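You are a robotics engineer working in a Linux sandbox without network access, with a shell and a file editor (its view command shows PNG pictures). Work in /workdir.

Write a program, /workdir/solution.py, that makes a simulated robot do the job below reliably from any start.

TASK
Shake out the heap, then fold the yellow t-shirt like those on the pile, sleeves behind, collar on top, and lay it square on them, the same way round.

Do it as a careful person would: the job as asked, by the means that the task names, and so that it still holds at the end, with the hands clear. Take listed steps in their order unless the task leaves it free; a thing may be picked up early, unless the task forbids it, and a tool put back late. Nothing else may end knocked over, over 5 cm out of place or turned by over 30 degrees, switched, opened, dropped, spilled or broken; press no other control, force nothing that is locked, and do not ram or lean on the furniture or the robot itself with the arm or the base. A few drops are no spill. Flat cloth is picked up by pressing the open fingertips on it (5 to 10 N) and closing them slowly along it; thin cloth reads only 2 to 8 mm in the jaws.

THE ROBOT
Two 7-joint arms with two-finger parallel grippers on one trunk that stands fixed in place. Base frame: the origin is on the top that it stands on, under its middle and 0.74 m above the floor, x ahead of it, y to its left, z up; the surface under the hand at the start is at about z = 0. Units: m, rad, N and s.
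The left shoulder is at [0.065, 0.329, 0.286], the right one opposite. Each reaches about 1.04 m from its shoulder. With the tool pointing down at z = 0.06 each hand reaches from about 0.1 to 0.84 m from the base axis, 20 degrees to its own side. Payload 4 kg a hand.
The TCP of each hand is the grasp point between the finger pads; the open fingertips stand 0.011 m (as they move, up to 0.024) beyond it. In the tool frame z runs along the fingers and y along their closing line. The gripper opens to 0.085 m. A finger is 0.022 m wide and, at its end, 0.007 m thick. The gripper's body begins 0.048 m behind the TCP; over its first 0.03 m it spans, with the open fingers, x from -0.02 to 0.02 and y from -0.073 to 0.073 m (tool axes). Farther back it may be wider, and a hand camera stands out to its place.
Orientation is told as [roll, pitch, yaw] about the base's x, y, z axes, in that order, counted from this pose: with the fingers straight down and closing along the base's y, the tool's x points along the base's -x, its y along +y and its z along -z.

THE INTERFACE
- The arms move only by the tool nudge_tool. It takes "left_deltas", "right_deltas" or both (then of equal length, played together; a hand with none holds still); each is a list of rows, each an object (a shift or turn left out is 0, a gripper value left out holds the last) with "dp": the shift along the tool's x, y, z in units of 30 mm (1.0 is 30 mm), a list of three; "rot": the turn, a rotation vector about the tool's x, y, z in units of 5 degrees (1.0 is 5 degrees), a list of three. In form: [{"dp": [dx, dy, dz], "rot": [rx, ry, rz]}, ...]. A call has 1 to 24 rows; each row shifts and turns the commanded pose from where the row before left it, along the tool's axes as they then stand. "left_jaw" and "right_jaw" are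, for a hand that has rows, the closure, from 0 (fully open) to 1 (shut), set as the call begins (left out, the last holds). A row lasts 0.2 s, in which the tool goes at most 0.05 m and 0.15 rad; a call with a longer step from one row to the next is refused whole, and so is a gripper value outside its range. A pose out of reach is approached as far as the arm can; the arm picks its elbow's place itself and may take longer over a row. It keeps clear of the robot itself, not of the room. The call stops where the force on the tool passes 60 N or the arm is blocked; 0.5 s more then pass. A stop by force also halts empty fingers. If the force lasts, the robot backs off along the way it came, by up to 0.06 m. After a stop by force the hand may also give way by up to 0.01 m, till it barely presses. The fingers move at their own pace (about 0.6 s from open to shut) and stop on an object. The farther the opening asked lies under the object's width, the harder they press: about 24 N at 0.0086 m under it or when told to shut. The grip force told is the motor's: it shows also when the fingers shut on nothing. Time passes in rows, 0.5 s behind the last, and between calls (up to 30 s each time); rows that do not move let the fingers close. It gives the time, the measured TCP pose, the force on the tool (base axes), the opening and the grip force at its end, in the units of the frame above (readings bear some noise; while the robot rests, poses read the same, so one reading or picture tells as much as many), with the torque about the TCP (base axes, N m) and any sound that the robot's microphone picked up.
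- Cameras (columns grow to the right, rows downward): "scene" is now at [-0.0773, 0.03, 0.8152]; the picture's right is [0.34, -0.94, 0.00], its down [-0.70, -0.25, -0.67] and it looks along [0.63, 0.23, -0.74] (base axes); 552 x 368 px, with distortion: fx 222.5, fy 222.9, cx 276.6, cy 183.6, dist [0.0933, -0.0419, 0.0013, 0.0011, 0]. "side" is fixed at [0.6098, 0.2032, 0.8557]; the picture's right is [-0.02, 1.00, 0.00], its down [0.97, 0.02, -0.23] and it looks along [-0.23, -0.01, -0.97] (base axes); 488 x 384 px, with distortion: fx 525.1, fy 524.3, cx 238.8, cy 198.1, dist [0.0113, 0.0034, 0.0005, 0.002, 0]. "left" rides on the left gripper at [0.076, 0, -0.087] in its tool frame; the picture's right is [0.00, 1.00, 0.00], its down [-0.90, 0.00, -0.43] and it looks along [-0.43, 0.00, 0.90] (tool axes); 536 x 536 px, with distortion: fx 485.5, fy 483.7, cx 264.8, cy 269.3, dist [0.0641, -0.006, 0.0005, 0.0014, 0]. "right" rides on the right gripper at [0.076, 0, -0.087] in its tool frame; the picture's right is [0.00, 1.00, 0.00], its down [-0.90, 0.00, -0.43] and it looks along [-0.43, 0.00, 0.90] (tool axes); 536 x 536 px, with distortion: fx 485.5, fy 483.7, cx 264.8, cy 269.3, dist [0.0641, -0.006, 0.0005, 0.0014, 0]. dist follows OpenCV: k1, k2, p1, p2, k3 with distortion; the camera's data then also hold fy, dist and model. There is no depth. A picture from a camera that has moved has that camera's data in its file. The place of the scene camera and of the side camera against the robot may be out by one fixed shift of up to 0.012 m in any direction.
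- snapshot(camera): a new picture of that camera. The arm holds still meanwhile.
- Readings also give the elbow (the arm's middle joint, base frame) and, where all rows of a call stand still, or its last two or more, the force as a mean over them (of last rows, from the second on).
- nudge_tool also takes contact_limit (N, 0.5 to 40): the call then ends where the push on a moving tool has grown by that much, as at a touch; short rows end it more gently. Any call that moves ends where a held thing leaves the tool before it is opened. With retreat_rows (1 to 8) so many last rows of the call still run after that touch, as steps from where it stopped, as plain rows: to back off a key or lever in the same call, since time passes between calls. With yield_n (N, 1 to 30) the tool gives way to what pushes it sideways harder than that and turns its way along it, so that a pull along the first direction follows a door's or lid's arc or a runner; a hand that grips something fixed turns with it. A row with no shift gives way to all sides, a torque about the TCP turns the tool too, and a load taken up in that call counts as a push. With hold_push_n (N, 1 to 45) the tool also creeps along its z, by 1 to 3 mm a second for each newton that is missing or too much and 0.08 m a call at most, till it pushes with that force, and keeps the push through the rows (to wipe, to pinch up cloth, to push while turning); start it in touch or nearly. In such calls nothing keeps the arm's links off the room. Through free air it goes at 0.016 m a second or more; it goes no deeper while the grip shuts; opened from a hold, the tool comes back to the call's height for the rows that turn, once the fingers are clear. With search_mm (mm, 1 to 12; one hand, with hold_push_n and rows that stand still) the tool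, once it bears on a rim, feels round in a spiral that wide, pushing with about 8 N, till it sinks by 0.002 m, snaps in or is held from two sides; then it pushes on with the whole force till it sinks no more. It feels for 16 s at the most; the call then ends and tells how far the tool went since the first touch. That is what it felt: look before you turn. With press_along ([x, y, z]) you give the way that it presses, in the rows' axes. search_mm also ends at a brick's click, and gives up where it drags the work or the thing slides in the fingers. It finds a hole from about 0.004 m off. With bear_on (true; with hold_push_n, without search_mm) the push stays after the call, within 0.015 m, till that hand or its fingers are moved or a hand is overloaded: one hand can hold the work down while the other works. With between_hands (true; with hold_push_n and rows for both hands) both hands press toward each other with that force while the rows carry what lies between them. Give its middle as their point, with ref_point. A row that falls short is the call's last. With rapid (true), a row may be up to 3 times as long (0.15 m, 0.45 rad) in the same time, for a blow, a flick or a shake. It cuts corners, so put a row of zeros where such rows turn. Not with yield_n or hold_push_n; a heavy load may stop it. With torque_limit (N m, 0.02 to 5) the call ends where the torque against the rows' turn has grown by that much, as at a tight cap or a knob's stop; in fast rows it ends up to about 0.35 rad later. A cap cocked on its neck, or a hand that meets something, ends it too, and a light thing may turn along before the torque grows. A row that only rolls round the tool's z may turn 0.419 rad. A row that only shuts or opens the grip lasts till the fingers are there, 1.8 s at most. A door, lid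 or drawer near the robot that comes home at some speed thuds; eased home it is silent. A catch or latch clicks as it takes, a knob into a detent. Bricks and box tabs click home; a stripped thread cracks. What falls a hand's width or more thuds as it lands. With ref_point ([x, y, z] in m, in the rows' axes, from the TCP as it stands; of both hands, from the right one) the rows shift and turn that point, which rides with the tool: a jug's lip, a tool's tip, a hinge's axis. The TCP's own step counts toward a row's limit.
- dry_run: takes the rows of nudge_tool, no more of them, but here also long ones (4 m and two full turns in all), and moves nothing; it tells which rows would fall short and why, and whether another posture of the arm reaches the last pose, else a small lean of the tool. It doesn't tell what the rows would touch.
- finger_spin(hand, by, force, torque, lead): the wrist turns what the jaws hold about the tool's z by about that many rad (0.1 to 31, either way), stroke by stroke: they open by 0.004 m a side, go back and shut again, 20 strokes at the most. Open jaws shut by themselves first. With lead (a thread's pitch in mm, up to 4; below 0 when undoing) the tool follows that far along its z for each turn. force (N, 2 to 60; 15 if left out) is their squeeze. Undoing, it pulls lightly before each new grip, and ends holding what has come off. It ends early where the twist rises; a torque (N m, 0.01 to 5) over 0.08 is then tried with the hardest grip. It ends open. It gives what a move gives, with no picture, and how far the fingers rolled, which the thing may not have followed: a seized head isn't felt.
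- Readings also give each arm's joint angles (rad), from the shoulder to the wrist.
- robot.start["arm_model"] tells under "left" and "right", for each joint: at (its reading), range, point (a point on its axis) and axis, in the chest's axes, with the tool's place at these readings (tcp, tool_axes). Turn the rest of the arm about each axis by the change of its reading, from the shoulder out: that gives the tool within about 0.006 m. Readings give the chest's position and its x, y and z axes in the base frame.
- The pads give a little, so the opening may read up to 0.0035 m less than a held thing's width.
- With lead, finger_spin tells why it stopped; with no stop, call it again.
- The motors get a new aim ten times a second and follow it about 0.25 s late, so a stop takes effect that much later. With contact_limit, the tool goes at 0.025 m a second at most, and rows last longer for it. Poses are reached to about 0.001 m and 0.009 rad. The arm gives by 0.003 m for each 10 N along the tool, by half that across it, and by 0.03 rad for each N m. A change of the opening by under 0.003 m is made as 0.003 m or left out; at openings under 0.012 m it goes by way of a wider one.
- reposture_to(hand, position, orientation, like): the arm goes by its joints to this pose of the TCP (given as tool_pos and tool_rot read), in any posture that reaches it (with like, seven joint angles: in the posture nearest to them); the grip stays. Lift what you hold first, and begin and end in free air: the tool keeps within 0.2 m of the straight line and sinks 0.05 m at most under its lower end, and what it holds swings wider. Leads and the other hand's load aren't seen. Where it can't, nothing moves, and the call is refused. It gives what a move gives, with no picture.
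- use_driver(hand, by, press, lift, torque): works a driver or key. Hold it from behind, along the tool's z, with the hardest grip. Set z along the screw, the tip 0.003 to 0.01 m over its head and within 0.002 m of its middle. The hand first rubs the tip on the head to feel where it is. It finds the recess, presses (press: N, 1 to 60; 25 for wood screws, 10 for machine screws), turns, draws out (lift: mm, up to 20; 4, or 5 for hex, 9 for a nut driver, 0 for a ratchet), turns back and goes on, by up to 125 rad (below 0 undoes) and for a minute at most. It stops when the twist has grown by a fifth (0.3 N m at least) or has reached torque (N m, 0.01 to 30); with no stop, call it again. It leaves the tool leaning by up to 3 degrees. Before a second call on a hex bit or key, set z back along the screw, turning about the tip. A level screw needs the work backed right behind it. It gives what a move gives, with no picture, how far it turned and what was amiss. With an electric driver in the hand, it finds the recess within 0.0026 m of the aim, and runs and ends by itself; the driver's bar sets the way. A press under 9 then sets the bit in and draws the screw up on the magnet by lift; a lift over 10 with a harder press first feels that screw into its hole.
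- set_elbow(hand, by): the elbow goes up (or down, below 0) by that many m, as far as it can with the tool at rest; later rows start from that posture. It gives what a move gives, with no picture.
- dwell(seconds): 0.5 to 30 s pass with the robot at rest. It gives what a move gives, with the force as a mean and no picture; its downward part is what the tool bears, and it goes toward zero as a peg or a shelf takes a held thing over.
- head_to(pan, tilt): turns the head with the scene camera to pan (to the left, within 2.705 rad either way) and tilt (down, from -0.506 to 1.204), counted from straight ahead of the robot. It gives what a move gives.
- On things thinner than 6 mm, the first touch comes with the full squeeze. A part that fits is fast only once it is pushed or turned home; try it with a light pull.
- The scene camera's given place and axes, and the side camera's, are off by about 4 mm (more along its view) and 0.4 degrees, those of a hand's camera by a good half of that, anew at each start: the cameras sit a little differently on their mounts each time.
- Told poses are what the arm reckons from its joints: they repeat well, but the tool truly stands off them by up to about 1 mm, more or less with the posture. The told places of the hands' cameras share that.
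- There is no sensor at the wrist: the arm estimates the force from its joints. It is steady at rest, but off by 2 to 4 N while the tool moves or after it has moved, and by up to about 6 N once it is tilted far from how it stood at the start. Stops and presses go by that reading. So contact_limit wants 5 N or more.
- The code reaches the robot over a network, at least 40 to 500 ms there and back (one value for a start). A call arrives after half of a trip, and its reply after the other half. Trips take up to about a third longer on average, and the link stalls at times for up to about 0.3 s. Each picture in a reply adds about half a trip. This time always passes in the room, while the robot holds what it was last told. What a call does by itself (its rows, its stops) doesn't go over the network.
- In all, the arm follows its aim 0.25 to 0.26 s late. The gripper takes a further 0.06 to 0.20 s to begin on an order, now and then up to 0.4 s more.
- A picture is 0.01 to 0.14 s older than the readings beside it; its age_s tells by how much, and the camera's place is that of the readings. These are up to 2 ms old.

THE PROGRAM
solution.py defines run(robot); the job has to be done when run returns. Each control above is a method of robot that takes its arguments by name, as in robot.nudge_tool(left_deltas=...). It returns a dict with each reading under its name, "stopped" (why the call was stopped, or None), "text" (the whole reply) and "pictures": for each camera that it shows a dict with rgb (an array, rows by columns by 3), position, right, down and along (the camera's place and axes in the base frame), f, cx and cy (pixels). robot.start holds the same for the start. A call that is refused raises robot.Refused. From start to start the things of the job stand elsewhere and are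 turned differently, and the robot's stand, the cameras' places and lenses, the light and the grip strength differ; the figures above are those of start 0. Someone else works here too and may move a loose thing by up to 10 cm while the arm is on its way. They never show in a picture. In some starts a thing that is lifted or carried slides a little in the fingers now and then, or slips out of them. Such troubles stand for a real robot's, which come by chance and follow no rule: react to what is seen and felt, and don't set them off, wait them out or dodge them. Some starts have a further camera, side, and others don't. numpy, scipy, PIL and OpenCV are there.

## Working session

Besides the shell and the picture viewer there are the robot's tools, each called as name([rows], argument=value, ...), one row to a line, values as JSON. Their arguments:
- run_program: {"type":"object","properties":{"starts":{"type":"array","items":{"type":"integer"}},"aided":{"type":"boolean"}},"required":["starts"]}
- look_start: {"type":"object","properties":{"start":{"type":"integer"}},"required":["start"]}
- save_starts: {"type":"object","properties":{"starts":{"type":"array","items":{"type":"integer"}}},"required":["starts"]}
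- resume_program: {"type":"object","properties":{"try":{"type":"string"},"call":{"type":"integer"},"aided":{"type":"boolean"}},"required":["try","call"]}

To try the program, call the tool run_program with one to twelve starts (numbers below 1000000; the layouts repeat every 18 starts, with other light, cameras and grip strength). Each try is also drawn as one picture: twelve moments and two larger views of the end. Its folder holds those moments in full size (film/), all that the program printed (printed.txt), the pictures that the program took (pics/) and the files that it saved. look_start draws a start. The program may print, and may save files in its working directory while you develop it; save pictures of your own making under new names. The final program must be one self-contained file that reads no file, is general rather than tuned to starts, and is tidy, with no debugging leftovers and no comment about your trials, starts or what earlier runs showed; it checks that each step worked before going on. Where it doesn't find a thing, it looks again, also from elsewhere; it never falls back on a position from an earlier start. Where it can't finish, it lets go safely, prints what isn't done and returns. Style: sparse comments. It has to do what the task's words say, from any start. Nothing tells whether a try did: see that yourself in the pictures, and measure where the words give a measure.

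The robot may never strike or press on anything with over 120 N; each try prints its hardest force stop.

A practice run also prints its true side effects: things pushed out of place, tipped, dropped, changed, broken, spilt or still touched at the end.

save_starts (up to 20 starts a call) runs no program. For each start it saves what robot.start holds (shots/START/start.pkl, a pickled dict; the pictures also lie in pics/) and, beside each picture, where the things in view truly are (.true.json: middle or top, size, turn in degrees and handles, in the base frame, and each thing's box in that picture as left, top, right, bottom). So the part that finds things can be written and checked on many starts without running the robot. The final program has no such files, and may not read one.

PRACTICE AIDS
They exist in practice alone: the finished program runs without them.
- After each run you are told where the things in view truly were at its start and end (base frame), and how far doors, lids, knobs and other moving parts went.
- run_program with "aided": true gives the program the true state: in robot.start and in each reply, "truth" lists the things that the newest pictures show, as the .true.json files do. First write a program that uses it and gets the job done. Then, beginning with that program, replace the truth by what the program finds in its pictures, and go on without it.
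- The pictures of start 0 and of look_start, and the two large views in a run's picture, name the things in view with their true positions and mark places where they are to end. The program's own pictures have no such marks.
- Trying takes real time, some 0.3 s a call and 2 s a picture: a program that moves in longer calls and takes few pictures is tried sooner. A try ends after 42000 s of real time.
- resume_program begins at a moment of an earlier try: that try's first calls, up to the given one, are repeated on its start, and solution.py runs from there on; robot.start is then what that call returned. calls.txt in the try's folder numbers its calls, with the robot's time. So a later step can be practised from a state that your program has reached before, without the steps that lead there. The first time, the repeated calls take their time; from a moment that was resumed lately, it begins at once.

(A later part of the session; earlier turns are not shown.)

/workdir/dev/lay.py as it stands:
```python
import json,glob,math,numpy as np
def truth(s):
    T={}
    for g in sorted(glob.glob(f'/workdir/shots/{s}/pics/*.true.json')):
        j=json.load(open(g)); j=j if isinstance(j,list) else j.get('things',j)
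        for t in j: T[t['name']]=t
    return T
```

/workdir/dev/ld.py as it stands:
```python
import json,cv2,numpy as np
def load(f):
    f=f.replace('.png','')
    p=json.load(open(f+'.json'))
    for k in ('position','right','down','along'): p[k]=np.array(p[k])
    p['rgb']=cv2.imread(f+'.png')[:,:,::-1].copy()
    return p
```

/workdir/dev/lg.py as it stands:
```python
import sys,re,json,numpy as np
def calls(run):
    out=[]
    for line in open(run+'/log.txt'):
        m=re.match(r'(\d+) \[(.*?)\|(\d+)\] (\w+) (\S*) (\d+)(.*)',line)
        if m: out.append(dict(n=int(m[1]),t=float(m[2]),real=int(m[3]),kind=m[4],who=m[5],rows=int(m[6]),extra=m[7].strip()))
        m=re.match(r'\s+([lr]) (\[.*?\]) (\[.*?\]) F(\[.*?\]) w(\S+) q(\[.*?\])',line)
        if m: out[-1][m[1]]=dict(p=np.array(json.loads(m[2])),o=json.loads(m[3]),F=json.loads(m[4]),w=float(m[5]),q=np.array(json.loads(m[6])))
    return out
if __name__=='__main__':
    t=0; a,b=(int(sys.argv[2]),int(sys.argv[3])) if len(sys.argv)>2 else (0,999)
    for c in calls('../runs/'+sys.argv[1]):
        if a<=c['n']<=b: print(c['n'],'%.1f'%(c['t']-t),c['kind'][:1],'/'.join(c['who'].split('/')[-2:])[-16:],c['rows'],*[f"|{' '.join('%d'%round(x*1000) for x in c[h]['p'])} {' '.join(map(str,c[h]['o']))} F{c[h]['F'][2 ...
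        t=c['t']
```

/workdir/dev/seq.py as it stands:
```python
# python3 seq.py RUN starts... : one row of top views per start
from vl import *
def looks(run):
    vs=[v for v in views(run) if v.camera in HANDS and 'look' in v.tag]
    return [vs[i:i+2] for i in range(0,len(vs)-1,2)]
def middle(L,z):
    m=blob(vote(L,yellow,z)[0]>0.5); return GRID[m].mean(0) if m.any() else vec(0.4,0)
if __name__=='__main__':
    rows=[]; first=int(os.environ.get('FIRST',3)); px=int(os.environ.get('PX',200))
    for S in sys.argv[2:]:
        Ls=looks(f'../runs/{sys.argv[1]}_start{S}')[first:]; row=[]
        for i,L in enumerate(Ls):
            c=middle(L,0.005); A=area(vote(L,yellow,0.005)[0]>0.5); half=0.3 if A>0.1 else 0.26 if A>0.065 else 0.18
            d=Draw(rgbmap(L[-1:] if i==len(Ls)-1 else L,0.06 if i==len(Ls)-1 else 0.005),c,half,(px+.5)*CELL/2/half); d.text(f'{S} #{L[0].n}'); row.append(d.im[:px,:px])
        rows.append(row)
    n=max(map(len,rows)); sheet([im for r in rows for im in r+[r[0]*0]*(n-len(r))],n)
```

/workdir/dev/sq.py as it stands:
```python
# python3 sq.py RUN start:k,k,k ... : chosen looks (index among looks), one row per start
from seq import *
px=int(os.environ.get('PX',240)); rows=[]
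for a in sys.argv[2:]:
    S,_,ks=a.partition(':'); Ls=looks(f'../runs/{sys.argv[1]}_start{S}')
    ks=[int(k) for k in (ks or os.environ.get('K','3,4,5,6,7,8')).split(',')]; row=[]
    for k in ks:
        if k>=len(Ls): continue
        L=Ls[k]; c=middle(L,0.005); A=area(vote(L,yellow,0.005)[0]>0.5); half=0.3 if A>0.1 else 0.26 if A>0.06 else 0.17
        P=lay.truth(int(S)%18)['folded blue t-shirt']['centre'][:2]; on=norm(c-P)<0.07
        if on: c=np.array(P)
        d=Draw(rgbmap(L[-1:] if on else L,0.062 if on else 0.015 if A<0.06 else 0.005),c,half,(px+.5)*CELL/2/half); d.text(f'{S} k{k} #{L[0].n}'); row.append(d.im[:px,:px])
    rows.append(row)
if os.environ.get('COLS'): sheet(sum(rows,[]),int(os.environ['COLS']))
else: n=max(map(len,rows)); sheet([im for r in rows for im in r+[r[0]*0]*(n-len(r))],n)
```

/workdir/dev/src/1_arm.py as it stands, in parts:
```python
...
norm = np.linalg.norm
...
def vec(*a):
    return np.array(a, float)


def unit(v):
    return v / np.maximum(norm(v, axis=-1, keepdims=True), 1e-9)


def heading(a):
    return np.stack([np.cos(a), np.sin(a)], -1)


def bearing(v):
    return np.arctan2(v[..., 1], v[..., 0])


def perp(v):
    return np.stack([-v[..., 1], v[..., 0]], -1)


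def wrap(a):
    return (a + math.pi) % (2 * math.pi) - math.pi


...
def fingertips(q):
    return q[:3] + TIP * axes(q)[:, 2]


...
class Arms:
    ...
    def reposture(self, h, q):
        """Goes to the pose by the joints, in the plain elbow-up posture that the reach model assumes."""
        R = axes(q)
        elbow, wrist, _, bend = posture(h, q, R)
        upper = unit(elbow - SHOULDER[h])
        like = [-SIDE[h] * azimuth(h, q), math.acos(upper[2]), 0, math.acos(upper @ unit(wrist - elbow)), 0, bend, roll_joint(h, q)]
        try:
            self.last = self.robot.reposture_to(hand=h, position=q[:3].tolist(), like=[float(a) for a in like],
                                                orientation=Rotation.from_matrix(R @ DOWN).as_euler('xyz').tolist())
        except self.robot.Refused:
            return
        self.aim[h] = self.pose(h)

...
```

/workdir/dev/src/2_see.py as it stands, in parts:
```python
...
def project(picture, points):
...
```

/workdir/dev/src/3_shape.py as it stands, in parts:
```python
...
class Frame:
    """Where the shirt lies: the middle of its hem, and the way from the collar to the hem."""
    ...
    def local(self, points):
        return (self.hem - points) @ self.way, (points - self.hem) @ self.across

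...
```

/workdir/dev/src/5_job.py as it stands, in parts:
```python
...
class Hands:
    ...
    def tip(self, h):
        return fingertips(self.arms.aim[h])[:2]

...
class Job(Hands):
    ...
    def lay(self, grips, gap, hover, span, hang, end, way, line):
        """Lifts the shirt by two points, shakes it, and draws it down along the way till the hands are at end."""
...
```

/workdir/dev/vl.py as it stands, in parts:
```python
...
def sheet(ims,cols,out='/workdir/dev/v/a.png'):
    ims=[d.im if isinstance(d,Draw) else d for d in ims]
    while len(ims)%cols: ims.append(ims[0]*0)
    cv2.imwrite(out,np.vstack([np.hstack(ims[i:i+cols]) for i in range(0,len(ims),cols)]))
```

View /workdir/dev/v/a.png

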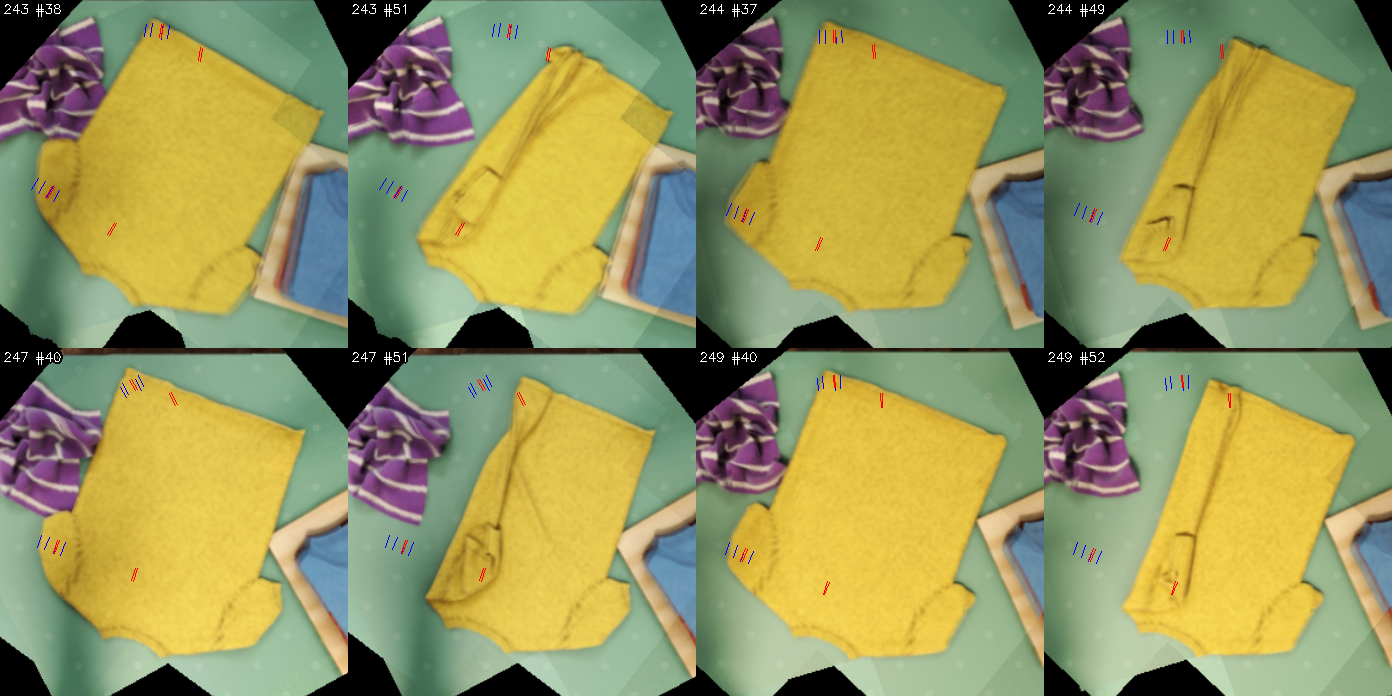

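```bash
cd /workdir/dev; cat > t5.py <<'EOF'
# side folds: hand attitude against the result
from vl import *
from lg import calls
def Q(x): return np.r_[x['p'],np.radians(x['o'])]
for run in sorted(glob.glob(f'../runs/{sys.argv[1]}_start*')):
    C=calls(run); lines=open(run+'/log.txt').read().split('\n'); 
    notes=[];n=0
    for l in lines:
        m=re.match(r'(\d+) ',l)
        if m: n=int(m[1])
        m=re.match(r'# frame \[(.*?)\] (\S+) sides \[(.*?)\] \[(.*?)\]',l)
        if m: notes.append((n,Frame(vec(*map(float,m[1].split())),heading(math.radians(float(m[2])))),[list(map(int,m[k].split())) for k in (3,4)]))
        m=re.match(r'# cloth .* hem \S+ \[(.*?)\] (\S+) True',l)
        if m: notes.append((n,Frame(vec(*map(float,m[1].split())),heading(math.radians(float(m[2])))),None))
    for i,c in enumerate(C):
        if not c['who'].endswith('fold_in/fold_over'): continue
        before=[x for x in notes if x[0]<c['n']][-1]; after=[x for x in notes if x[0]>c['n']]
        if not after or after[0][2] is None: continue
        f=before[1]; out=[]
        for h in 'lr':
            q0,q1=Q(C[i-1][h]),Q(c[h]); s0,t0=f.local(fingertips(q0)[:2]); s1,t1=f.local(fingertips(q1)[:2]); side=np.sign(t0); inward=-side*f.across
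            off=math.degrees((q0[3]+math.pi/2-bearing(inward)+math.pi/2)%math.pi-math.pi/2)*side
            res=after[0][2][0 if side>0 else 1]; k=int(round((s0-0.02)/0.04))
            out.append((s0,'%s s%3.0f t%3.0f>%3.0f off%4.0f lean in%3.0f>%3.0f hemward%3.0f>%3.0f z%3.0f w%.1f>%.1f => %3d %3d'%(h,s0*1e3,side*t0*1e3,side*t1*1e3,off,math.degrees(q0[4:]@inward),math.degrees(q1[4:]@inward),math.degrees(q0[4:]@f.way),math.degrees(q1[4:]@f.way),fingertips(q1)[2]*1e3,C[i-1][h]['w']*1e3,c[h]['w']*1e3,res[k],res[min(k+1,9)])))
        print(run[-3:],'%+d'%side,' | '.join(x[1] for x in sorted(out)))
EOF
python3 t5.py 011; python3 t5.py 009
```

```text
235 +1 r s 24 t136> 63 off -23 lean in -2>-14 hemward-16> -1 z  9 w2.3>2.3 =>  99 104 | l s338 t161> 38 off  -0 lean in  4>-14 hemward  1> -1 z 19 w4.2>4.2 =>  93  93
235 -1 r s 23 t131> 71 off  -0 lean in  5>-15 hemward -0> -0 z 11 w2.3>2.3 => 105 104 | l s352 t156> 47 off -23 lean in -4>-14 hemward-20>  1 z 21 w4.6>4.2 =>  80  75
236 +1 r s 22 t141> 61 off -46 lean in-13> -6 hemward-17> -0 z  8 w1.6>1.6 =>  88  92 | l s340 t167> 34 off  -0 lean in  4> -5 hemward -0> -0 z 16 w3.6>3.2 =>  79  77
236 -1 r s 22 t131> 57 off  -1 lean in  5> -6 hemward -0> -0 z  9 w3.6>3.6 =>  89  95 | l s323 t172> 18 off   0 lean in  5> -5 hemward  1>  0 z 19 w2.8>2.4 =>  86  82
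238 +1 r s 19 t138> 65 off  46 lean in-13> -8 hemward 16>  7 z 10 w3.2>3.2 =>  77  73 | l s310 t194>  5 off   0 lean in  5> -5 hemward -0>  0 z 18 w3.6>3.2 =>  91  94
238 -1 r s 21 t130> 67 off  -0 lean in  5> -6 hemward -0> -1 z  8 w2.7>2.7 =>  89  92 | l s345 t174> 26 off  -0 lean in  4> -6 hemward  0>  0 z 19 w3.2>3.2 =>  92  91
241 +1 r s 21 t138> 65 off  23 lean in -0>-14 hemward 12>  0 z 10 w3.6>3.6 =>  83  84 | l s330 t170> 33 off   0 lean in  4>-14 hemward  0>  0 z 19 w3.6>2.8 =>  88  88
241 -1 r s 19 t132> 66 off  -0 lean in  4>-14 hemward  0>  0 z 10 w2.4>2.4 =>  94  94 | l s342 t173> 23 off  -0 lean in  4>-14 hemward  0>  0 z 18 w2.8>2.8 =>  91  89
241 +1 r s 18 t129> 75 off  22 lean in  2>-15 hemward  6>  0 z 10 w3.2>3.2 =>  81  80 | l s342 t153> 54 off  -1 lean in  4>-14 hemward  0>  0 z 20 w3.2>2.8 =>  82  78
241 -1 r s 20 t130> 65 off  -0 lean in  4>-14 hemward  0> -0 z 11 w2.4>2.4 =>  90  94 | l s338 t187>  5 off  -0 lean in  4>-14 hemward  0> -0 z 18 w2.4>2.4 =>  93  92
242 +1 r s 23 t137> 64 off   0 lean in  4> -6 hemward -0>  0 z  8 w2.9>2.9 => 103 103 | l s346 t165> 37 off  11 lean in  3>  1 hemward  6> -3 z 19 w3.6>3.6 =>  87  84
242 -1 r s 21 t132> 62 off   0 lean in  5> -5 hemward -0>  0 z 10 w2.5>2.5 =>  98  96 | l s339 t181> 16 off  -0 lean in  4>-12 hemward-26> -2 z 20 w3.2>2.9 =>  88  87
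243 +1 r s 17 t139> 63 off  22 lean in -1>-14 hemward 11>  1 z  9 w3.6>3.6 =>  70  65 | l s343 t162> 42 off  -1 lean in  4>-14 hemward  0> -0 z 20 w3.2>2.8 =>  88  87
244 +1 r s 21 t137> 66 off  23 lean in -2> -5 hemward 16>  0 z 10 w3.2>2.9 =>  61  63 | l s352 t168> 36 off   0 lean in  4> -6 hemward  1> -0 z 18 w4.3>4.1 =>  92  95
244 +1 r s 17 t138> 65 off  23 lean in -3> -5 hemward 16>  0 z  9 w2.9>2.3 =>  87  88 | l s346 t164> 41 off   0 lean in  4> -5 hemward  0>  0 z 18 w3.5>3.5 =>  91  93
244 -1 r s 22 t134> 63 off  -0 lean in  5> -5 hemward -0>  0 z  9 w2.3>2.3 =>  97  98 | l s309 t211>-12 off  23 lean in  4> -5 hemward  2>  0 z 19 w1.7>1.7 =>  89  88
245 +1 r s 18 t137> 63 off  22 lean in -3>-14 hemward 16>  0 z  8 w3.2>3.2 =>  96  83 | l s340 t171> 34 off  -0 lean in  5>-14 hemward  1>  0 z 20 w3.6>3.6 =>  89  90
245 -1 r s 22 t131> 71 off  -0 lean in  5>-14 hemward -1> -0 z 10 w3.2>3.2 =>  95  98 | l s348 t170> 29 off  -0 lean in  4>-14 hemward  1> -0 z 19 w3.6>3.6 =>  90  87
245 +1 r s 19 t139> 63 off  23 lean in -2>-15 hemward 16> -0 z  9 w2.3>2.3 =>  93  99 | l s330 t166> 39 off   1 lean in  4>-14 hemward  0>  0 z 20 w3.6>3.2 =>  95  91
245 -1 r s 23 t134> 72 off  -0 lean in  4>-14 hemward  0>  0 z 11 w3.2>3.2 => 100 101 | l s345 t157> 44 off  -0 lean in  4>-14 hemward  0>  0 z 18 w3.2>3.2 =>  93  93
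247 +1 r s 20 t136> 66 off  46 lean in-17>-15 hemward 21>  0 z 10 w3.6>3.6 =>  82  76 | l s316 t170> 32 off   0 lean in  5>-14 hemward  1>  0 z 20 w2.8>2.8 =>  95  97
247 -1 r s 20 t128> 74 off   0 lean in  5> -7 hemward  0> -3 z  9 w3.1>3.1 =>  87  91 | l s339 t182> 23 off   0 lean in  4>-14 hemward  0> -0 z 19 w2.5>2.5 =>  96  93
249 +1 r s 16 t142> 57 off  23 lean in -4>-15 hemward 21>  0 z  8 w2.3>2.3 => 104 103 | l s340 t178> 29 off  -1 lean in  4>-14 hemward  1>  1 z 20 w2.8>2.8 =>  89  87
249 -1 r s 22 t129> 68 off  -0 lean in  5>-14 hemward -0>  0 z  8 w2.8>2.3 => 104 100 | l s344 t168> 31 off   0 lean in  4>-14 hemward  0> -1 z 20 w3.7>3.7 =>  88  84
250 +1 r s 22 t133> 69 off  -0 lean in  4> -5 hemward -0> -0 z 10 w3.6>3.6 =>  89  90 | l s346 t153> 47 off  -0 lean in  5>  1 hemward  0> -3 z 19 w6.7>3.6 =>  92  92
250 -1 r s 23 t132> 70 off   0 lean in  4> -6 hemward -1> -0 z 10 w3.2>2.7 =>  97  96 | l s329 t181> 20 off   0 lean in  5>-12 hemward-26> -2 z 19 w2.3>2.3 =>  88  90
251 +1 r s 16 t138> 64 off  23 lean in -2>-14 hemward 16>  0 z 10 w3.2>2.9 =>  80  86 | l s348 t155> 49 off   0 lean in  4>-14 hemward -0>  0 z 20 w4.0>3.6 =>  91  92
251 -1 r s 21 t129> 72 off -23 lean in  5>-14 hemward -2>  0 z 10 w3.6>3.6 =>  87  90 | l s355 t164> 38 off  -0 lean in  4>-14 hemward -1> -1 z 19 w3.2>3.2 =>  94  91
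216 +1 r s  4 t153> 38 off  75 lean in-33>-29 hemward 14> -0 z 16 w3.6>3.6 =>  51  58 | l s343 t165> 27 off   0 lean in  4>-27 hemward  0> -6 z 16 w3.2>2.9 =>  72  75
216 -1 r s 18 t130> 59 off   0 lean in  5> -2 hemward -0> 11 z 14 w2.9>2.9 =>  79  82 | l s346 t170> 21 off   0 lean in  4>-28 hemward  0> -0 z 15 w3.6>3.2 =>  87  86
218 +1 r s 35 t140> 51 off -49 lean in-17>-29 hemward-20> -0 z 17 w3.6>3.6 =>  78  83 | l s309 t184>  8 off   0 lean in  4>-29 hemward  1> -0 z 15 w3.6>3.6 =>  89  92
218 -1 r s 19 t130> 63 off  -0 lean in  5>-20 hemward -0> -5 z 15 w4.8>4.4 =>  89  88 | l s337 t162> 31 off  -0 lean in  5>-28 hemward  1> -0 z 17 w4.0>4.0 =>  89  89
219 +1 r s  5 t142> 47 off  25 lean in -5>-29 hemward 21>  1 z 13 w2.7>2.4 =>  78  80 | l s329 t186>  7 off   0 lean in  5>-29 hemward  1>  1 z 16 w3.6>3.6 =>  81  81
219 -1 l s 15 t135> 51 off   0 lean in  4>-29 hemward  0>  0 z 13 w2.4>2.4 =>  89  89 | r s323 t184>  7 off  34 lean in  2>-25 hemward  7> -9 z 16 w4.8>4.5 =>  77  73
221 +1 r s  8 t141> 49 off  25 lean in -5>-29 hemward 20> -0 z 14 w2.8>2.8 =>  76  80 | l s317 t169> 22 off  23 lean in  2>-25 hemward  7> -6 z 17 w3.6>3.6 =>  81  82
221 -1 r s 16 t132> 59 off  -1 lean in  5>-23 hemward  1> -3 z 16 w3.6>3.6 =>  94  91 | l s301 t186>  8 off  34 lean in -3>-29 hemward 11> -0 z 18 w4.0>4.0 =>  79  77
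222 +1 r s 10 t136> 53 off  24 lean in -4>-29 hemward 21>  0 z 15 w3.6>3.6 =>  80  79 | l s335 t167> 27 off   0 lean in  4>-29 hemward  0>  0 z 16 w3.9>3.6 =>  89  90
222 -1 r s 18 t130> 58 off  -0 lean in  5>-27 hemward  0>  6 z 14 w4.5>3.9 =>  90  91 | l s342 t174> 20 off  -0 lean in  4>-29 hemward  0> -0 z 15 w3.1>3.1 =>  87  88
225 +1 r s 10 t137> 54 off  24 lean in -3>-28 hemward 16> -0 z 15 w3.2>3.2 =>  82  80 | l s326 t159> 33 off   0 lean in  4>-28 hemward  0> -0 z 16 w4.1>3.5 =>  87  85
225 -1 r s 19 t129> 63 off  -0 lean in  5>-29 hemward  0>  0 z 15 w2.7>2.7 =>  94  94 | l s342 t174> 16 off  -0 lean in  5>-29 hemward  0>  0 z 16 w3.5>3.2 =>  87  85
228 +1 r s  4 t150> 38 off  49 lean in-17>-29 hemward 20>  0 z 14 w4.1>3.6 =>  61  60 | l s327 t183>  9 off   0 lean in  4>-29 hemward  0>  0 z 13 w3.6>3.6 =>  80  83
228 -1 r s 16 t119> 74 off  -1 lean in  5>-19 hemward  0>  2 z 14 w3.6>3.6 =>  78  80 | l s343 t155> 31 off   0 lean in  5>-28 hemward  0> -0 z 15 w4.4>4.4 =>  86  85
230 +1 r s  6 t137> 54 off  49 lean in-20>-29 hemward 23> -0 z 18 w3.0>3.0 =>  71  69 | l s339 t157> 34 off   0 lean in  5>-30 hemward -0>-16 z 19 w3.4>2.3 =>  85  73
230 -1 l s 18 t130> 60 off   1 lean in  4>-26 hemward  0>  6 z 16 w4.2>4.2 =>  89  91 | r s345 t169> 26 off  -0 lean in  4> -6 hemward  0>-17 z 17 w3.4>3.4 =>  92  91
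232 +1 r s 20 t136> 58 off  -0 lean in  4>-29 hemward -0> -1 z 15 w3.1>2.8 =>  97 100 | l s322 t153> 38 off  23 lean in  4>-11 hemward  2>-12 z 15 w4.3>4.0 =>  89  88
232 -1 r s 19 t129> 64 off  -1 lean in  4>-29 hemward -1>  0 z 17 w3.7>3.7 => 101  96 | l s351 t152> 42 off -12 lean in -2>-28 hemward-32>  1 z 17 w4.0>4.0 =>  83  85
```

```bash
cd /workdir/dev; cat > t6.py <<'EOF'
# cross fold and carry: hand attitude in the frame of the line between the hands
from vl import *
from lg import calls
def Q(x): return np.r_[x['p'],np.radians(x['o'])]
for S in sys.argv[3:]:
    run=f'../runs/{sys.argv[1]}_start{S}'; C=calls(run); b=lay.truth(int(S)%18)['folded blue t-shirt']; P=Frame(np.array(b['centre'][:2]),heading(math.radians(b['yaw']+90)))
    print(S)
    for c in C:
        if sys.argv[2] not in c['who'] or 'l' not in c or 'travel' in c['who'] or c['l']['w']>0.02 and 'let_go' not in c['who']: continue
        q={h:Q(c[h]) for h in 'lr'}; tip={h:fingertips(q[h]) for h in 'lr'}; line=unit((tip['l']-tip['r'])[:2]); way=-perp(line)
        s,t=P.local((tip['l']+tip['r'])[:2]/2)
        print('  %3d %-12s span %3.0f mid %4.0f %4.0f ang %4.0f'%(c['n'],c['who'].split('/')[-1],norm(tip['l']-tip['r'])*1e3,-s*1e3,t*1e3,math.degrees(wrap(bearing(way)-bearing(P.way)))),*['| z%3.0f off%4.0f fwd%4.0f left%4.0f w%4.1f'%(tip[h][2]*1e3,math.degrees((q[h][3]+math.pi/2-bearing(way)+math.pi/2)%math.pi-math.pi/2),math.degrees(q[h][4:]@way),math.degrees(q[h][4:]@line),c[h]['w']*1e3) for h in 'lr'],c['extra'][:60])
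EOF
python3 t6.py 011 carry_packet 238 242 247 249 236 250 251;  python3 t6.py 009 carry_packet 216 222 228
```

```text
238
   84 pinch        span 129 mid  336  101 ang  -45 | z  9 off   4 fwd  -9 left -11 w 8.0 | z  7 off  -2 fwd -10 left   6 w 8.3 
   85 carry_packet span 132 mid  279  175 ang  -44 | z132 off   3 fwd  -4 left  -9 w 7.7 | z131 off  -3 fwd  -9 left   4 w 7.1 
   86 lay_packet   span 131 mid  -96   -0 ang    8 | z248 off   4 fwd  -4 left  -6 w 7.7 | z250 off  -2 fwd -17 left  12 w 6.5 
   90 lay_packet   span 131 mid   48   23 ang    8 | z 72 off   4 fwd -33 left -11 w 7.7 | z 69 off  -2 fwd -30 left   5 w 6.5 
   91 let_go       span 131 mid   76   27 ang    8 | z156 off   4 fwd -33 left -10 w40.8 | z154 off  -2 fwd -30 left   5 w40.5 
242
   84 pinch        span 129 mid  112  189 ang  -88 | z  7 off   2 fwd  -9 left -16 w 9.1 | z  9 off -20 fwd  -4 left  18 w 8.7 
   85 carry_packet span 129 mid  113  282 ang  -87 | z133 off   1 fwd  -2 left -21 w 8.0 | z136 off -21 fwd  -7 left  19 w 8.7 
   86 lay_packet   span 132 mid  -96    3 ang    1 | z244 off   5 fwd   1 left -16 w 7.6 | z248 off -18 fwd  -4 left  25 w 7.6 
   87 raise_elbows span 131 mid  -96    3 ang    2 | z244 off   4 fwd   1 left -16 w 7.6 | z248 off -19 fwd  -4 left  25 w 7.6 right hand out of reach, approached as far as the arm can: r
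   91 lay_packet   span 130 mid   49   10 ang    2 | z 68 off   4 fwd -27 left -19 w 7.6 | z 68 off -19 fwd -32 left  21 w 7.6 
   92 let_go       span 131 mid   76   12 ang    2 | z152 off   3 fwd -27 left -19 w39.5 | z156 off -19 fwd -32 left  21 w40.5 
247
   86 pinch        span 132 mid  343   82 ang  -52 | z  7 off  11 fwd  -7 left -11 w 8.4 | z  7 off   0 fwd  -9 left   5 w10.1 
   87 carry_packet span 133 mid  287  153 ang  -52 | z129 off  11 fwd   2 left  -6 w 7.6 | z131 off  -0 fwd -11 left  10 w 8.4 
   88 lay_packet   span 134 mid  -94    1 ang    0 | z242 off  11 fwd   3 left  -9 w 7.3 | z246 off  -0 fwd -12 left   7 w 8.4 
   92 lay_packet   span 134 mid   47    1 ang   -0 | z 68 off  11 fwd -32 left -10 w 7.3 | z 71 off   0 fwd -37 left   9 w 8.4 
   93 let_go       span 134 mid   76    0 ang    1 | z154 off  10 fwd -33 left  -9 w40.3 | z155 off  -1 fwd -29 left   8 w40.3 
249
   86 pinch        span 126 mid  335  132 ang  -46 | z  8 off  15 fwd  -7 left -12 w 8.0 | z  7 off  -1 fwd -10 left   6 w 7.6 
   87 carry_packet span 131 mid  272  201 ang  -46 | z132 off  15 fwd   2 left  -7 w 7.6 | z135 off  -1 fwd  -5 left  12 w 6.9 
   88 lay_packet   span 130 mid  -93   -3 ang    3 | z245 off  15 fwd   6 left  -3 w 7.6 | z249 off  -2 fwd  -9 left  13 w 6.9 
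   92 lay_packet   span 130 mid   54    6 ang    3 | z 65 off  15 fwd -31 left -10 w 7.1 | z 67 off  -2 fwd -37 left   9 w 6.4 
   93 let_go       span 131 mid   84    8 ang    4 | z150 off  14 fwd -31 left  -9 w40.5 | z152 off  -3 fwd -30 left   7 w40.5 
236
   86 pinch        span 133 mid -147  285 ang   38 | z 10 off  -7 fwd  -8 left  11 w 8.0 | z  7 off -13 fwd  -5 left  22 w 7.2 
   87 carry_packet span 131 mid -212  223 ang   39 | z127 off  -8 fwd   6 left  -2 w 7.2 | z128 off -14 fwd   2 left   7 w 6.8 
   88 lay_packet   span 130 mid  -98   -6 ang   -4 | z233 off  -7 fwd   9 left  -3 w 7.2 | z235 off -12 fwd  -9 left   3 w 6.4 
   92 lay_packet   span 132 mid   43  -14 ang   -3 | z 60 off  -8 fwd -22 left  -9 w 7.2 | z 60 off -13 fwd -16 left   9 w 6.4 
   93 let_go       span 132 mid   71  -15 ang   -3 | z140 off  -8 fwd -22 left  -9 w40.4 | z140 off -14 fwd -16 left  10 w40.4 
250
   87 pinch        span 131 mid  -66  236 ang  -53 | z  7 off   4 fwd  -9 left  -6 w 8.8 | z  8 off  -2 fwd  -9 left  10 w 8.8 
   88 carry_packet span 130 mid -117  308 ang  -53 | z126 off   4 fwd  -2 left  -7 w 8.0 | z128 off  -2 fwd  -4 left   9 w 8.8 
   89 lay_packet   span 131 mid  -84   -1 ang    2 | z243 off   4 fwd  -5 left  -9 w 8.0 | z249 off  -2 fwd -23 left   7 w 8.0 
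   90 raise_elbows span 131 mid  -84   -1 ang    2 | z243 off   4 fwd  -5 left  -9 w 8.0 | z249 off  -2 fwd -23 left   7 w 8.0 left hand out of reach, approached as far as the arm can: ro
   94 lay_packet   span 134 mid   54    4 ang    1 | z 70 off   6 fwd -17 left -10 w 8.0 | z 76 off  -1 fwd -37 left   6 w 8.0 
   95 let_go       span 136 mid   85    6 ang   -1 | z149 off   7 fwd  -3 left  -2 w39.7 | z163 off   1 fwd -37 left   5 w39.9 
251
   84 pinch        span 128 mid  109  287 ang    1 | z  8 off  10 fwd  -7 left -11 w 9.2 | z  7 off  -7 fwd  -9 left   6 w 8.4 
   85 carry_packet span 131 mid   18  287 ang    1 | z130 off  10 fwd   3 left  -7 w 7.9 | z131 off  -7 fwd  -5 left  13 w 7.6 
   86 lay_packet   span 131 mid  -96   -1 ang    2 | z243 off  10 fwd   2 left  -7 w 7.9 | z245 off  -7 fwd -23 left   5 w 7.6 
   90 lay_packet   span 131 mid   47    2 ang    2 | z 66 off  10 fwd  -9 left -12 w 7.9 | z 67 off  -7 fwd -34 left   0 w 7.6 
   91 let_go       span 135 mid   72    3 ang    4 | z123 off   8 fwd  -9 left -12 w40.0 | z154 off  -9 fwd -34 left   2 w40.4 left hand out of reach, approached as far as the arm can: ro
   92 let_go       span 133 mid   73    4 ang    4 | z128 off   8 fwd  -8 left -12 w40.0 | z154 off  -9 fwd -34 left   1 w40.4 left hand out of reach, approached as far as the arm can: ro
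   93 let_go       span 132 mid   73    4 ang    4 | z132 off   8 fwd  -8 left -12 w40.0 | z153 off  -9 fwd -34 left   1 w40.4 left hand out of reach, approached as far as the arm can: ro
216
   83 pinch        span 130 mid  314   48 ang  -54 | z  7 off   2 fwd  -9 left -10 w 7.2 | z  5 off   9 fwd -11 left   9 w 7.6 
   84 carry_packet span 132 mid -107   -0 ang   -3 | z253 off   2 fwd  -2 left  -5 w 6.5 | z253 off   9 fwd -10 left  12 w 7.2 
   88 carry_packet span 130 mid   57   -1 ang   -3 | z 72 off   3 fwd -31 left -10 w 6.1 | z 71 off   9 fwd -32 left   5 w 7.2 
   89 let_go       span 131 mid   85   -1 ang   -2 | z157 off   2 fwd -31 left -10 w40.1 | z154 off   8 fwd -25 left   4 w40.5 
222
   80 pinch        span 121 mid  313  139 ang  -40 | z  9 off  16 fwd  -4 left -18 w 8.4 | z  7 off   4 fwd -10 left   5 w 9.5 
   81 carry_packet span 122 mid -102   -5 ang   -4 | z245 off  16 fwd  -1 left  -7 w 8.1 | z248 off   4 fwd -19 left  10 w 8.7 
   85 carry_packet span 123 mid   55   -4 ang   -4 | z 71 off  16 fwd -28 left -11 w 7.6 | z 72 off   4 fwd -32 left  11 w 8.7 
   86 let_go       span 124 mid   83   -4 ang   -4 | z156 off  16 fwd -28 left -11 w39.5 | z158 off   4 fwd -32 left  11 w40.9 
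228
   83 pinch        span 129 mid  177  223 ang  -17 | z  9 off  12 fwd  -8 left  -7 w10.9 | z  5 off   1 fwd -10 left  10 w 6.5 
   84 carry_packet span 128 mid  -97   -3 ang    0 | z233 off  11 fwd  -2 left -16 w 9.5 | z234 off  -0 fwd -16 left   2 w 6.0 
   88 carry_packet span 128 mid   51   -3 ang    0 | z 64 off  12 fwd -31 left -12 w 9.5 | z 68 off  -0 fwd -36 left   7 w 6.0 
   89 let_go       span 129 mid   80   -3 ang    0 | z149 off  12 fwd -31 left -13 w40.5 | z155 off  -0 fwd -36 left   7 w39.9 
```

```bash
cd /workdir/dev; python3 - <<'EOF'
from seq import *
ims=[]
for run,S,k in [('009',216,-1),('009',222,-1),('009',228,-1),('009',230,-1),('011',238,8),('011',242,8),('011',247,8),('011',249,8),('011',250,8),('011',251,8),('011',244,-1),('011',236,8)]:
    L=looks(f'../runs/{run}_start{S}')[k]; b=lay.truth(S%18)['folded blue t-shirt']; c=np.array(b['centre'][:2]); u=heading(math.radians(b['yaw']+90))
    a=0.16-(np.arange(340)+.5)*0.32/340; XY=c+a[:,None,None]*u+a[None,:,None]*perp(u); v=min(L,key=lambda v:norm(np.array(v.picture['position'][:2])-c))
    im=cv2.remap(np.ascontiguousarray(v.picture['rgb'][...,::-1]),project(v.picture,np.dstack([XY,np.full((340,340),0.066)]))[0].astype(np.float32),None,cv2.INTER_CUBIC)
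    cv2.rectangle(im,(170-100,170-122),(170+100,170+122),(255,255,255),1); cv2.putText(im,str(S),(3,15),0,0.5,(0,0,0),2); ims.append(im)
sheet(ims,4)
EOF
```

```text
(no output)
```

View /workdir/dev/v/a.png

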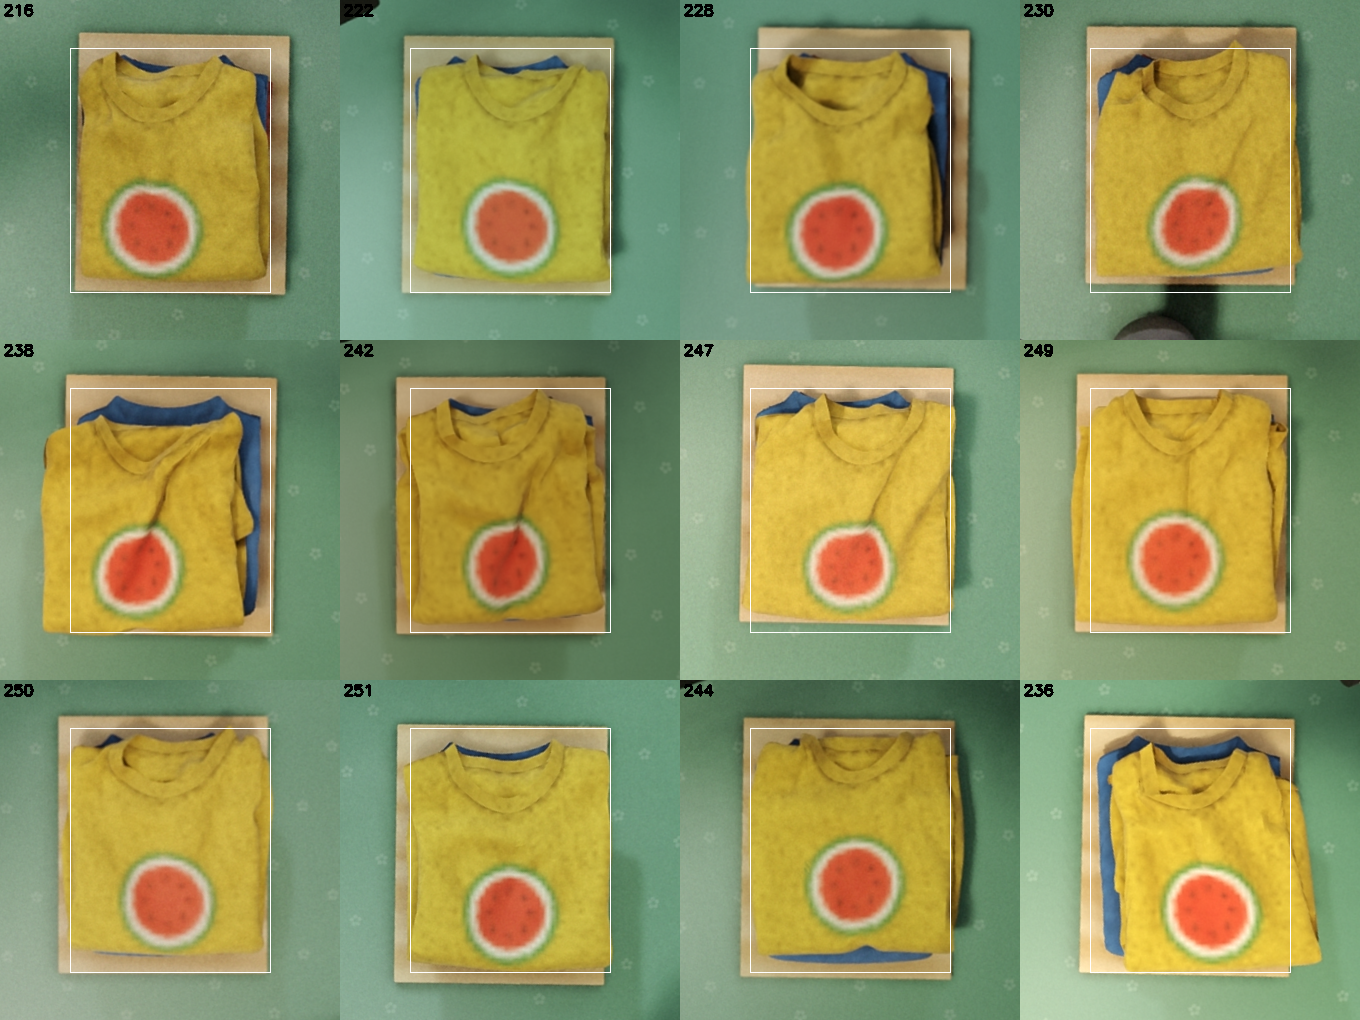

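```bash
cd /workdir/dev; cat > t7.py <<'EOF'
# truth of hem corners / neck in the measured packet's frame (s from the fold edge)
from vl import *
for run in sorted(glob.glob(f'../runs/{sys.argv[1]}_start*')):
    T=None; out=[]
    for l in open(run+'/log.txt'):
        if l.startswith('   truth'):
            T=[json.loads(x) for x in re.findall(r'\[\[.*?\]\]|\[.*?\]',l)]
        if l.startswith('# patted'): break
        m=re.match(r'# packet \[(.*?)\] (\S+) size (\S+) (\S+) fill (\S+)',l)
        if m and T:
            c=vec(*map(float,m[1].split())); u=heading(math.radians(float(m[2]))); L=float(m[3]); f=lambda p:'%3.0f/%3.0f'%(((p[:2]-c)@u+L/2)*1e3,(p[:2]-c)@perp(u)*1e3)
            out.append('%s L%3.0f W%3.0f hem %s %s neck %s'%('P' if T[0][2]>0.04 else 't',L*1e3,float(m[4])*1e3,*[f(np.array(p)) for p in T[1][:2]+[T[2]]]))
    print(run[-3:],' | '.join(out[:1]+[o for o in out if o[0]=='P'][:1]))
EOF
python3 t7.py 011; python3 t7.py 009; python3 t6.py 011 fold_across 235 242 245 250 251 238| cut -c1-140
```

```text
235 t L218 W223 hem 184/ 45 194/-72 neck 179/  1
236 t L207 W192 hem 194/ 55 192/-48 neck 173/  8 | P L224 W187 hem 195/ 60 184/-39 neck 201/ 18
238 t L221 W197 hem 191/ 94 188/-36 neck 208/ -4 | P L202 W199 hem 182/ 94 178/-39 neck 191/-10
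241 t L216 W194 hem 195/ 35 204/-46 neck 204/  7 | P L212 W189 hem 193/ 39 190/-33 neck 207/ 14
242 t L207 W195 hem 192/ 46 187/-37 neck 179/-10 | P L220 W196 hem 203/ 46 181/-30 neck 204/  7
243 
244 t L224 W195 hem 190/ 35 193/-41 neck 215/  2 | P L209 W204 hem 192/ 37 182/-44 neck 206/ -5
245 t L222 W200 hem 186/ 56 184/-50 neck 215/ -2
247 t L215 W201 hem 201/ 88 198/-44 neck 204/-22 | P L212 W202 hem 189/ 89 192/-39 neck 200/-18
249 t L213 W198 hem 189/ 43 189/-61 neck 173/ -5 | P L224 W200 hem 185/ 43 191/-59 neck 215/ -0
250 t L198 W190 hem 185/ 26 198/-45 neck 186/-16 | P L212 W196 hem 187/ 28 185/-42 neck 197/ -7
251 t L216 W193 hem 200/ 23 189/-52 neck 204/  1 | P L217 W196 hem 201/ 27 187/-51 neck 203/  4
216 t L220 W174 hem 169/ 72 193/-24 neck 210/  6 | P L212 W177 hem 165/ 72 191/-18 neck 199/ 15
217 
218 t L213 W183 hem 179/ 57 195/-48 neck 207/ -0 | P L209 W185 hem 189/ 59 182/-43 neck 197/ 11
219 t L201 W175 hem 197/ 22 192/-32 neck 164/-10 | P L207 W175 hem 180/ 25 176/-27 neck 192/ -2
220 
221 t L208 W180 hem 191/ 14 185/-36 neck 167/  6 | P L208 W187 hem 193/ 33 193/-25 neck 199/ 19
222 t L213 W185 hem 192/ 15 189/-39 neck 208/ -8 | P L211 W187 hem 187/  7 191/-33 neck 200/ -8
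224 
225 t L221 W189 hem 167/ 39 185/-45 neck 208/  3
228 t L197 W181 hem 178/ 76 170/-73 neck 162/  2 | P L217 W182 hem 177/ 62 165/-83 neck 210/ -4
230 t L198 W194 hem 185/ 80 187/-34 neck 149/  3 | P L213 W198 hem 181/ 76 172/-41 neck 198/  3
232 t L228 W191 hem 208/ 57 219/-48 neck 134/-75 | P L266 W193 hem 255/ 51 251/-37 neck 150/-79
235
   67 pinch        span 133 mid   72  346 ang  -53 | z  7 off  18 fwd  -0 left  22 w 5.3 | z  7 off  24 fwd  -2 left  22 w 3.0 
   68 fold_over    span 133 mid  321   83 ang  -39 | z 20 off   4 fwd -14 left   3 w 4.2 | z 20 off  10 fwd  13 left  11 w 3.0 
   69 let_go       span 132 mid  359   43 ang  -39 | z 87 off   4 fwd  -8 left   2 w30.0 | z 88 off  10 fwd  13 left  11 w30.4 
242
   69 pinch        span 132 mid  121  538 ang  -96 | z  8 off   9 fwd  11 left -25 w 5.5 | z  6 off -14 fwd   2 left -16 w 3.6 
   70 fold_over    span 135 mid  102  179 ang  -89 | z 19 off   2 fwd  -5 left   0 w 3.2 | z 15 off -21 fwd  -5 left   0 w 3.2 
   71 let_go       span 136 mid  100  134 ang  -89 | z 86 off   2 fwd  -5 left   0 w30.0 | z 82 off -21 fwd  -5 left   0 w30.4 
245
   69 pinch        span 138 mid  -45  360 ang  -30 | z  6 off -11 fwd   4 left -16 w 4.3 | z  4 off   6 fwd   6 left   1 w 4.0 
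   70 fold_over    span 140 mid  282  216 ang  -19 | z 23 off -22 fwd -12 left  -6 w 4.3 | z 19 off  -5 fwd -16 left   8 w 4.0 
   71 let_go       span 143 mid  317  200 ang  -13 | z 29 off -28 fwd -12 left  -5 w30.4 | z 28 off -11 fwd -15 left   9 w30.1 left hand out
   72 let_go       span 141 mid  332  197 ang  -20 | z 87 off -21 fwd   0 left   0 w30.4 | z 90 off  -3 fwd -17 left   7 w30.1 
  207 pinch        span 150 mid  -32  362 ang  -31 | z  5 off  -9 fwd   5 left -11 w 2.3 | z  3 off   8 fwd   6 left   1 w 3.6 
  208 fold_over    span 152 mid  283  231 ang  -15 | z 21 off -25 fwd -12 left  -5 w 2.3 | z 21 off  -8 fwd -15 left   9 w 3.2 
  209 let_go       span 153 mid  322  215 ang  -14 | z 28 off -26 fwd -12 left  -5 w30.4 | z 31 off  -9 fwd -15 left   9 w30.4 left hand out
  210 let_go       span 153 mid  335  211 ang  -17 | z 85 off -23 fwd   0 left   0 w30.4 | z 90 off  -6 fwd -17 left   8 w30.4 
250
   69 pinch        span 144 mid -272  495 ang  -53 | z  7 off -11 fwd   3 left -21 w 4.0 | z  6 off -16 fwd   1 left -16 w 3.6 
   70 fold_over    span 144 mid  -56  217 ang  -51 | z 19 off -12 fwd  -5 left   1 w 4.0 | z 16 off -18 fwd  -6 left   0 w 3.6 
   71 let_go       span 144 mid  -29  182 ang  -51 | z 86 off -12 fwd  -5 left  -0 w30.0 | z 83 off -18 fwd  -6 left   0 w30.4 
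251
   68 pinch        span 151 mid -228  293 ang   -4 | z  4 off   9 fwd   6 left   1 w 7.2 | z  5 off   3 fwd   6 left  11 w 5.3 
   69 fold_over    span 150 mid  124  288 ang    3 | z 19 off   2 fwd  -6 left  -3 w 6.7 | z 21 off  -4 fwd -16 left   7 w 4.8 
   70 let_go       span 152 mid  180  288 ang    2 | z 86 off   3 fwd   0 left   0 w29.5 | z 90 off  -3 fwd -16 left   7 w30.0 
238
   68 pinch        span 147 mid  126  365 ang  -56 | z  6 off  -6 fwd   4 left -16 w 4.1 | z  4 off   5 fwd   6 left   1 w 4.1 
   69 fold_over    span 151 mid  343   94 ang  -46 | z 21 off -17 fwd  -6 left   1 w 3.2 | z 17 off  -5 fwd  -2 left  10 w 3.6 
   70 let_go       span 151 mid  371   59 ang  -46 | z 88 off -17 fwd  -6 left   1 w30.4 | z 81 off  -5 fwd  -2 left  10 w30.4 
```

```bash
cd /workdir/dev; PX=240 python3 sq.py 011 235:9,10,11,12,17 236:11 238:11,12,13,14,19 243:7,8,9,10,14,15 245:9,10,11,12,13,14 241:15,16,17,18,19,22
```

```text
(no output)
```

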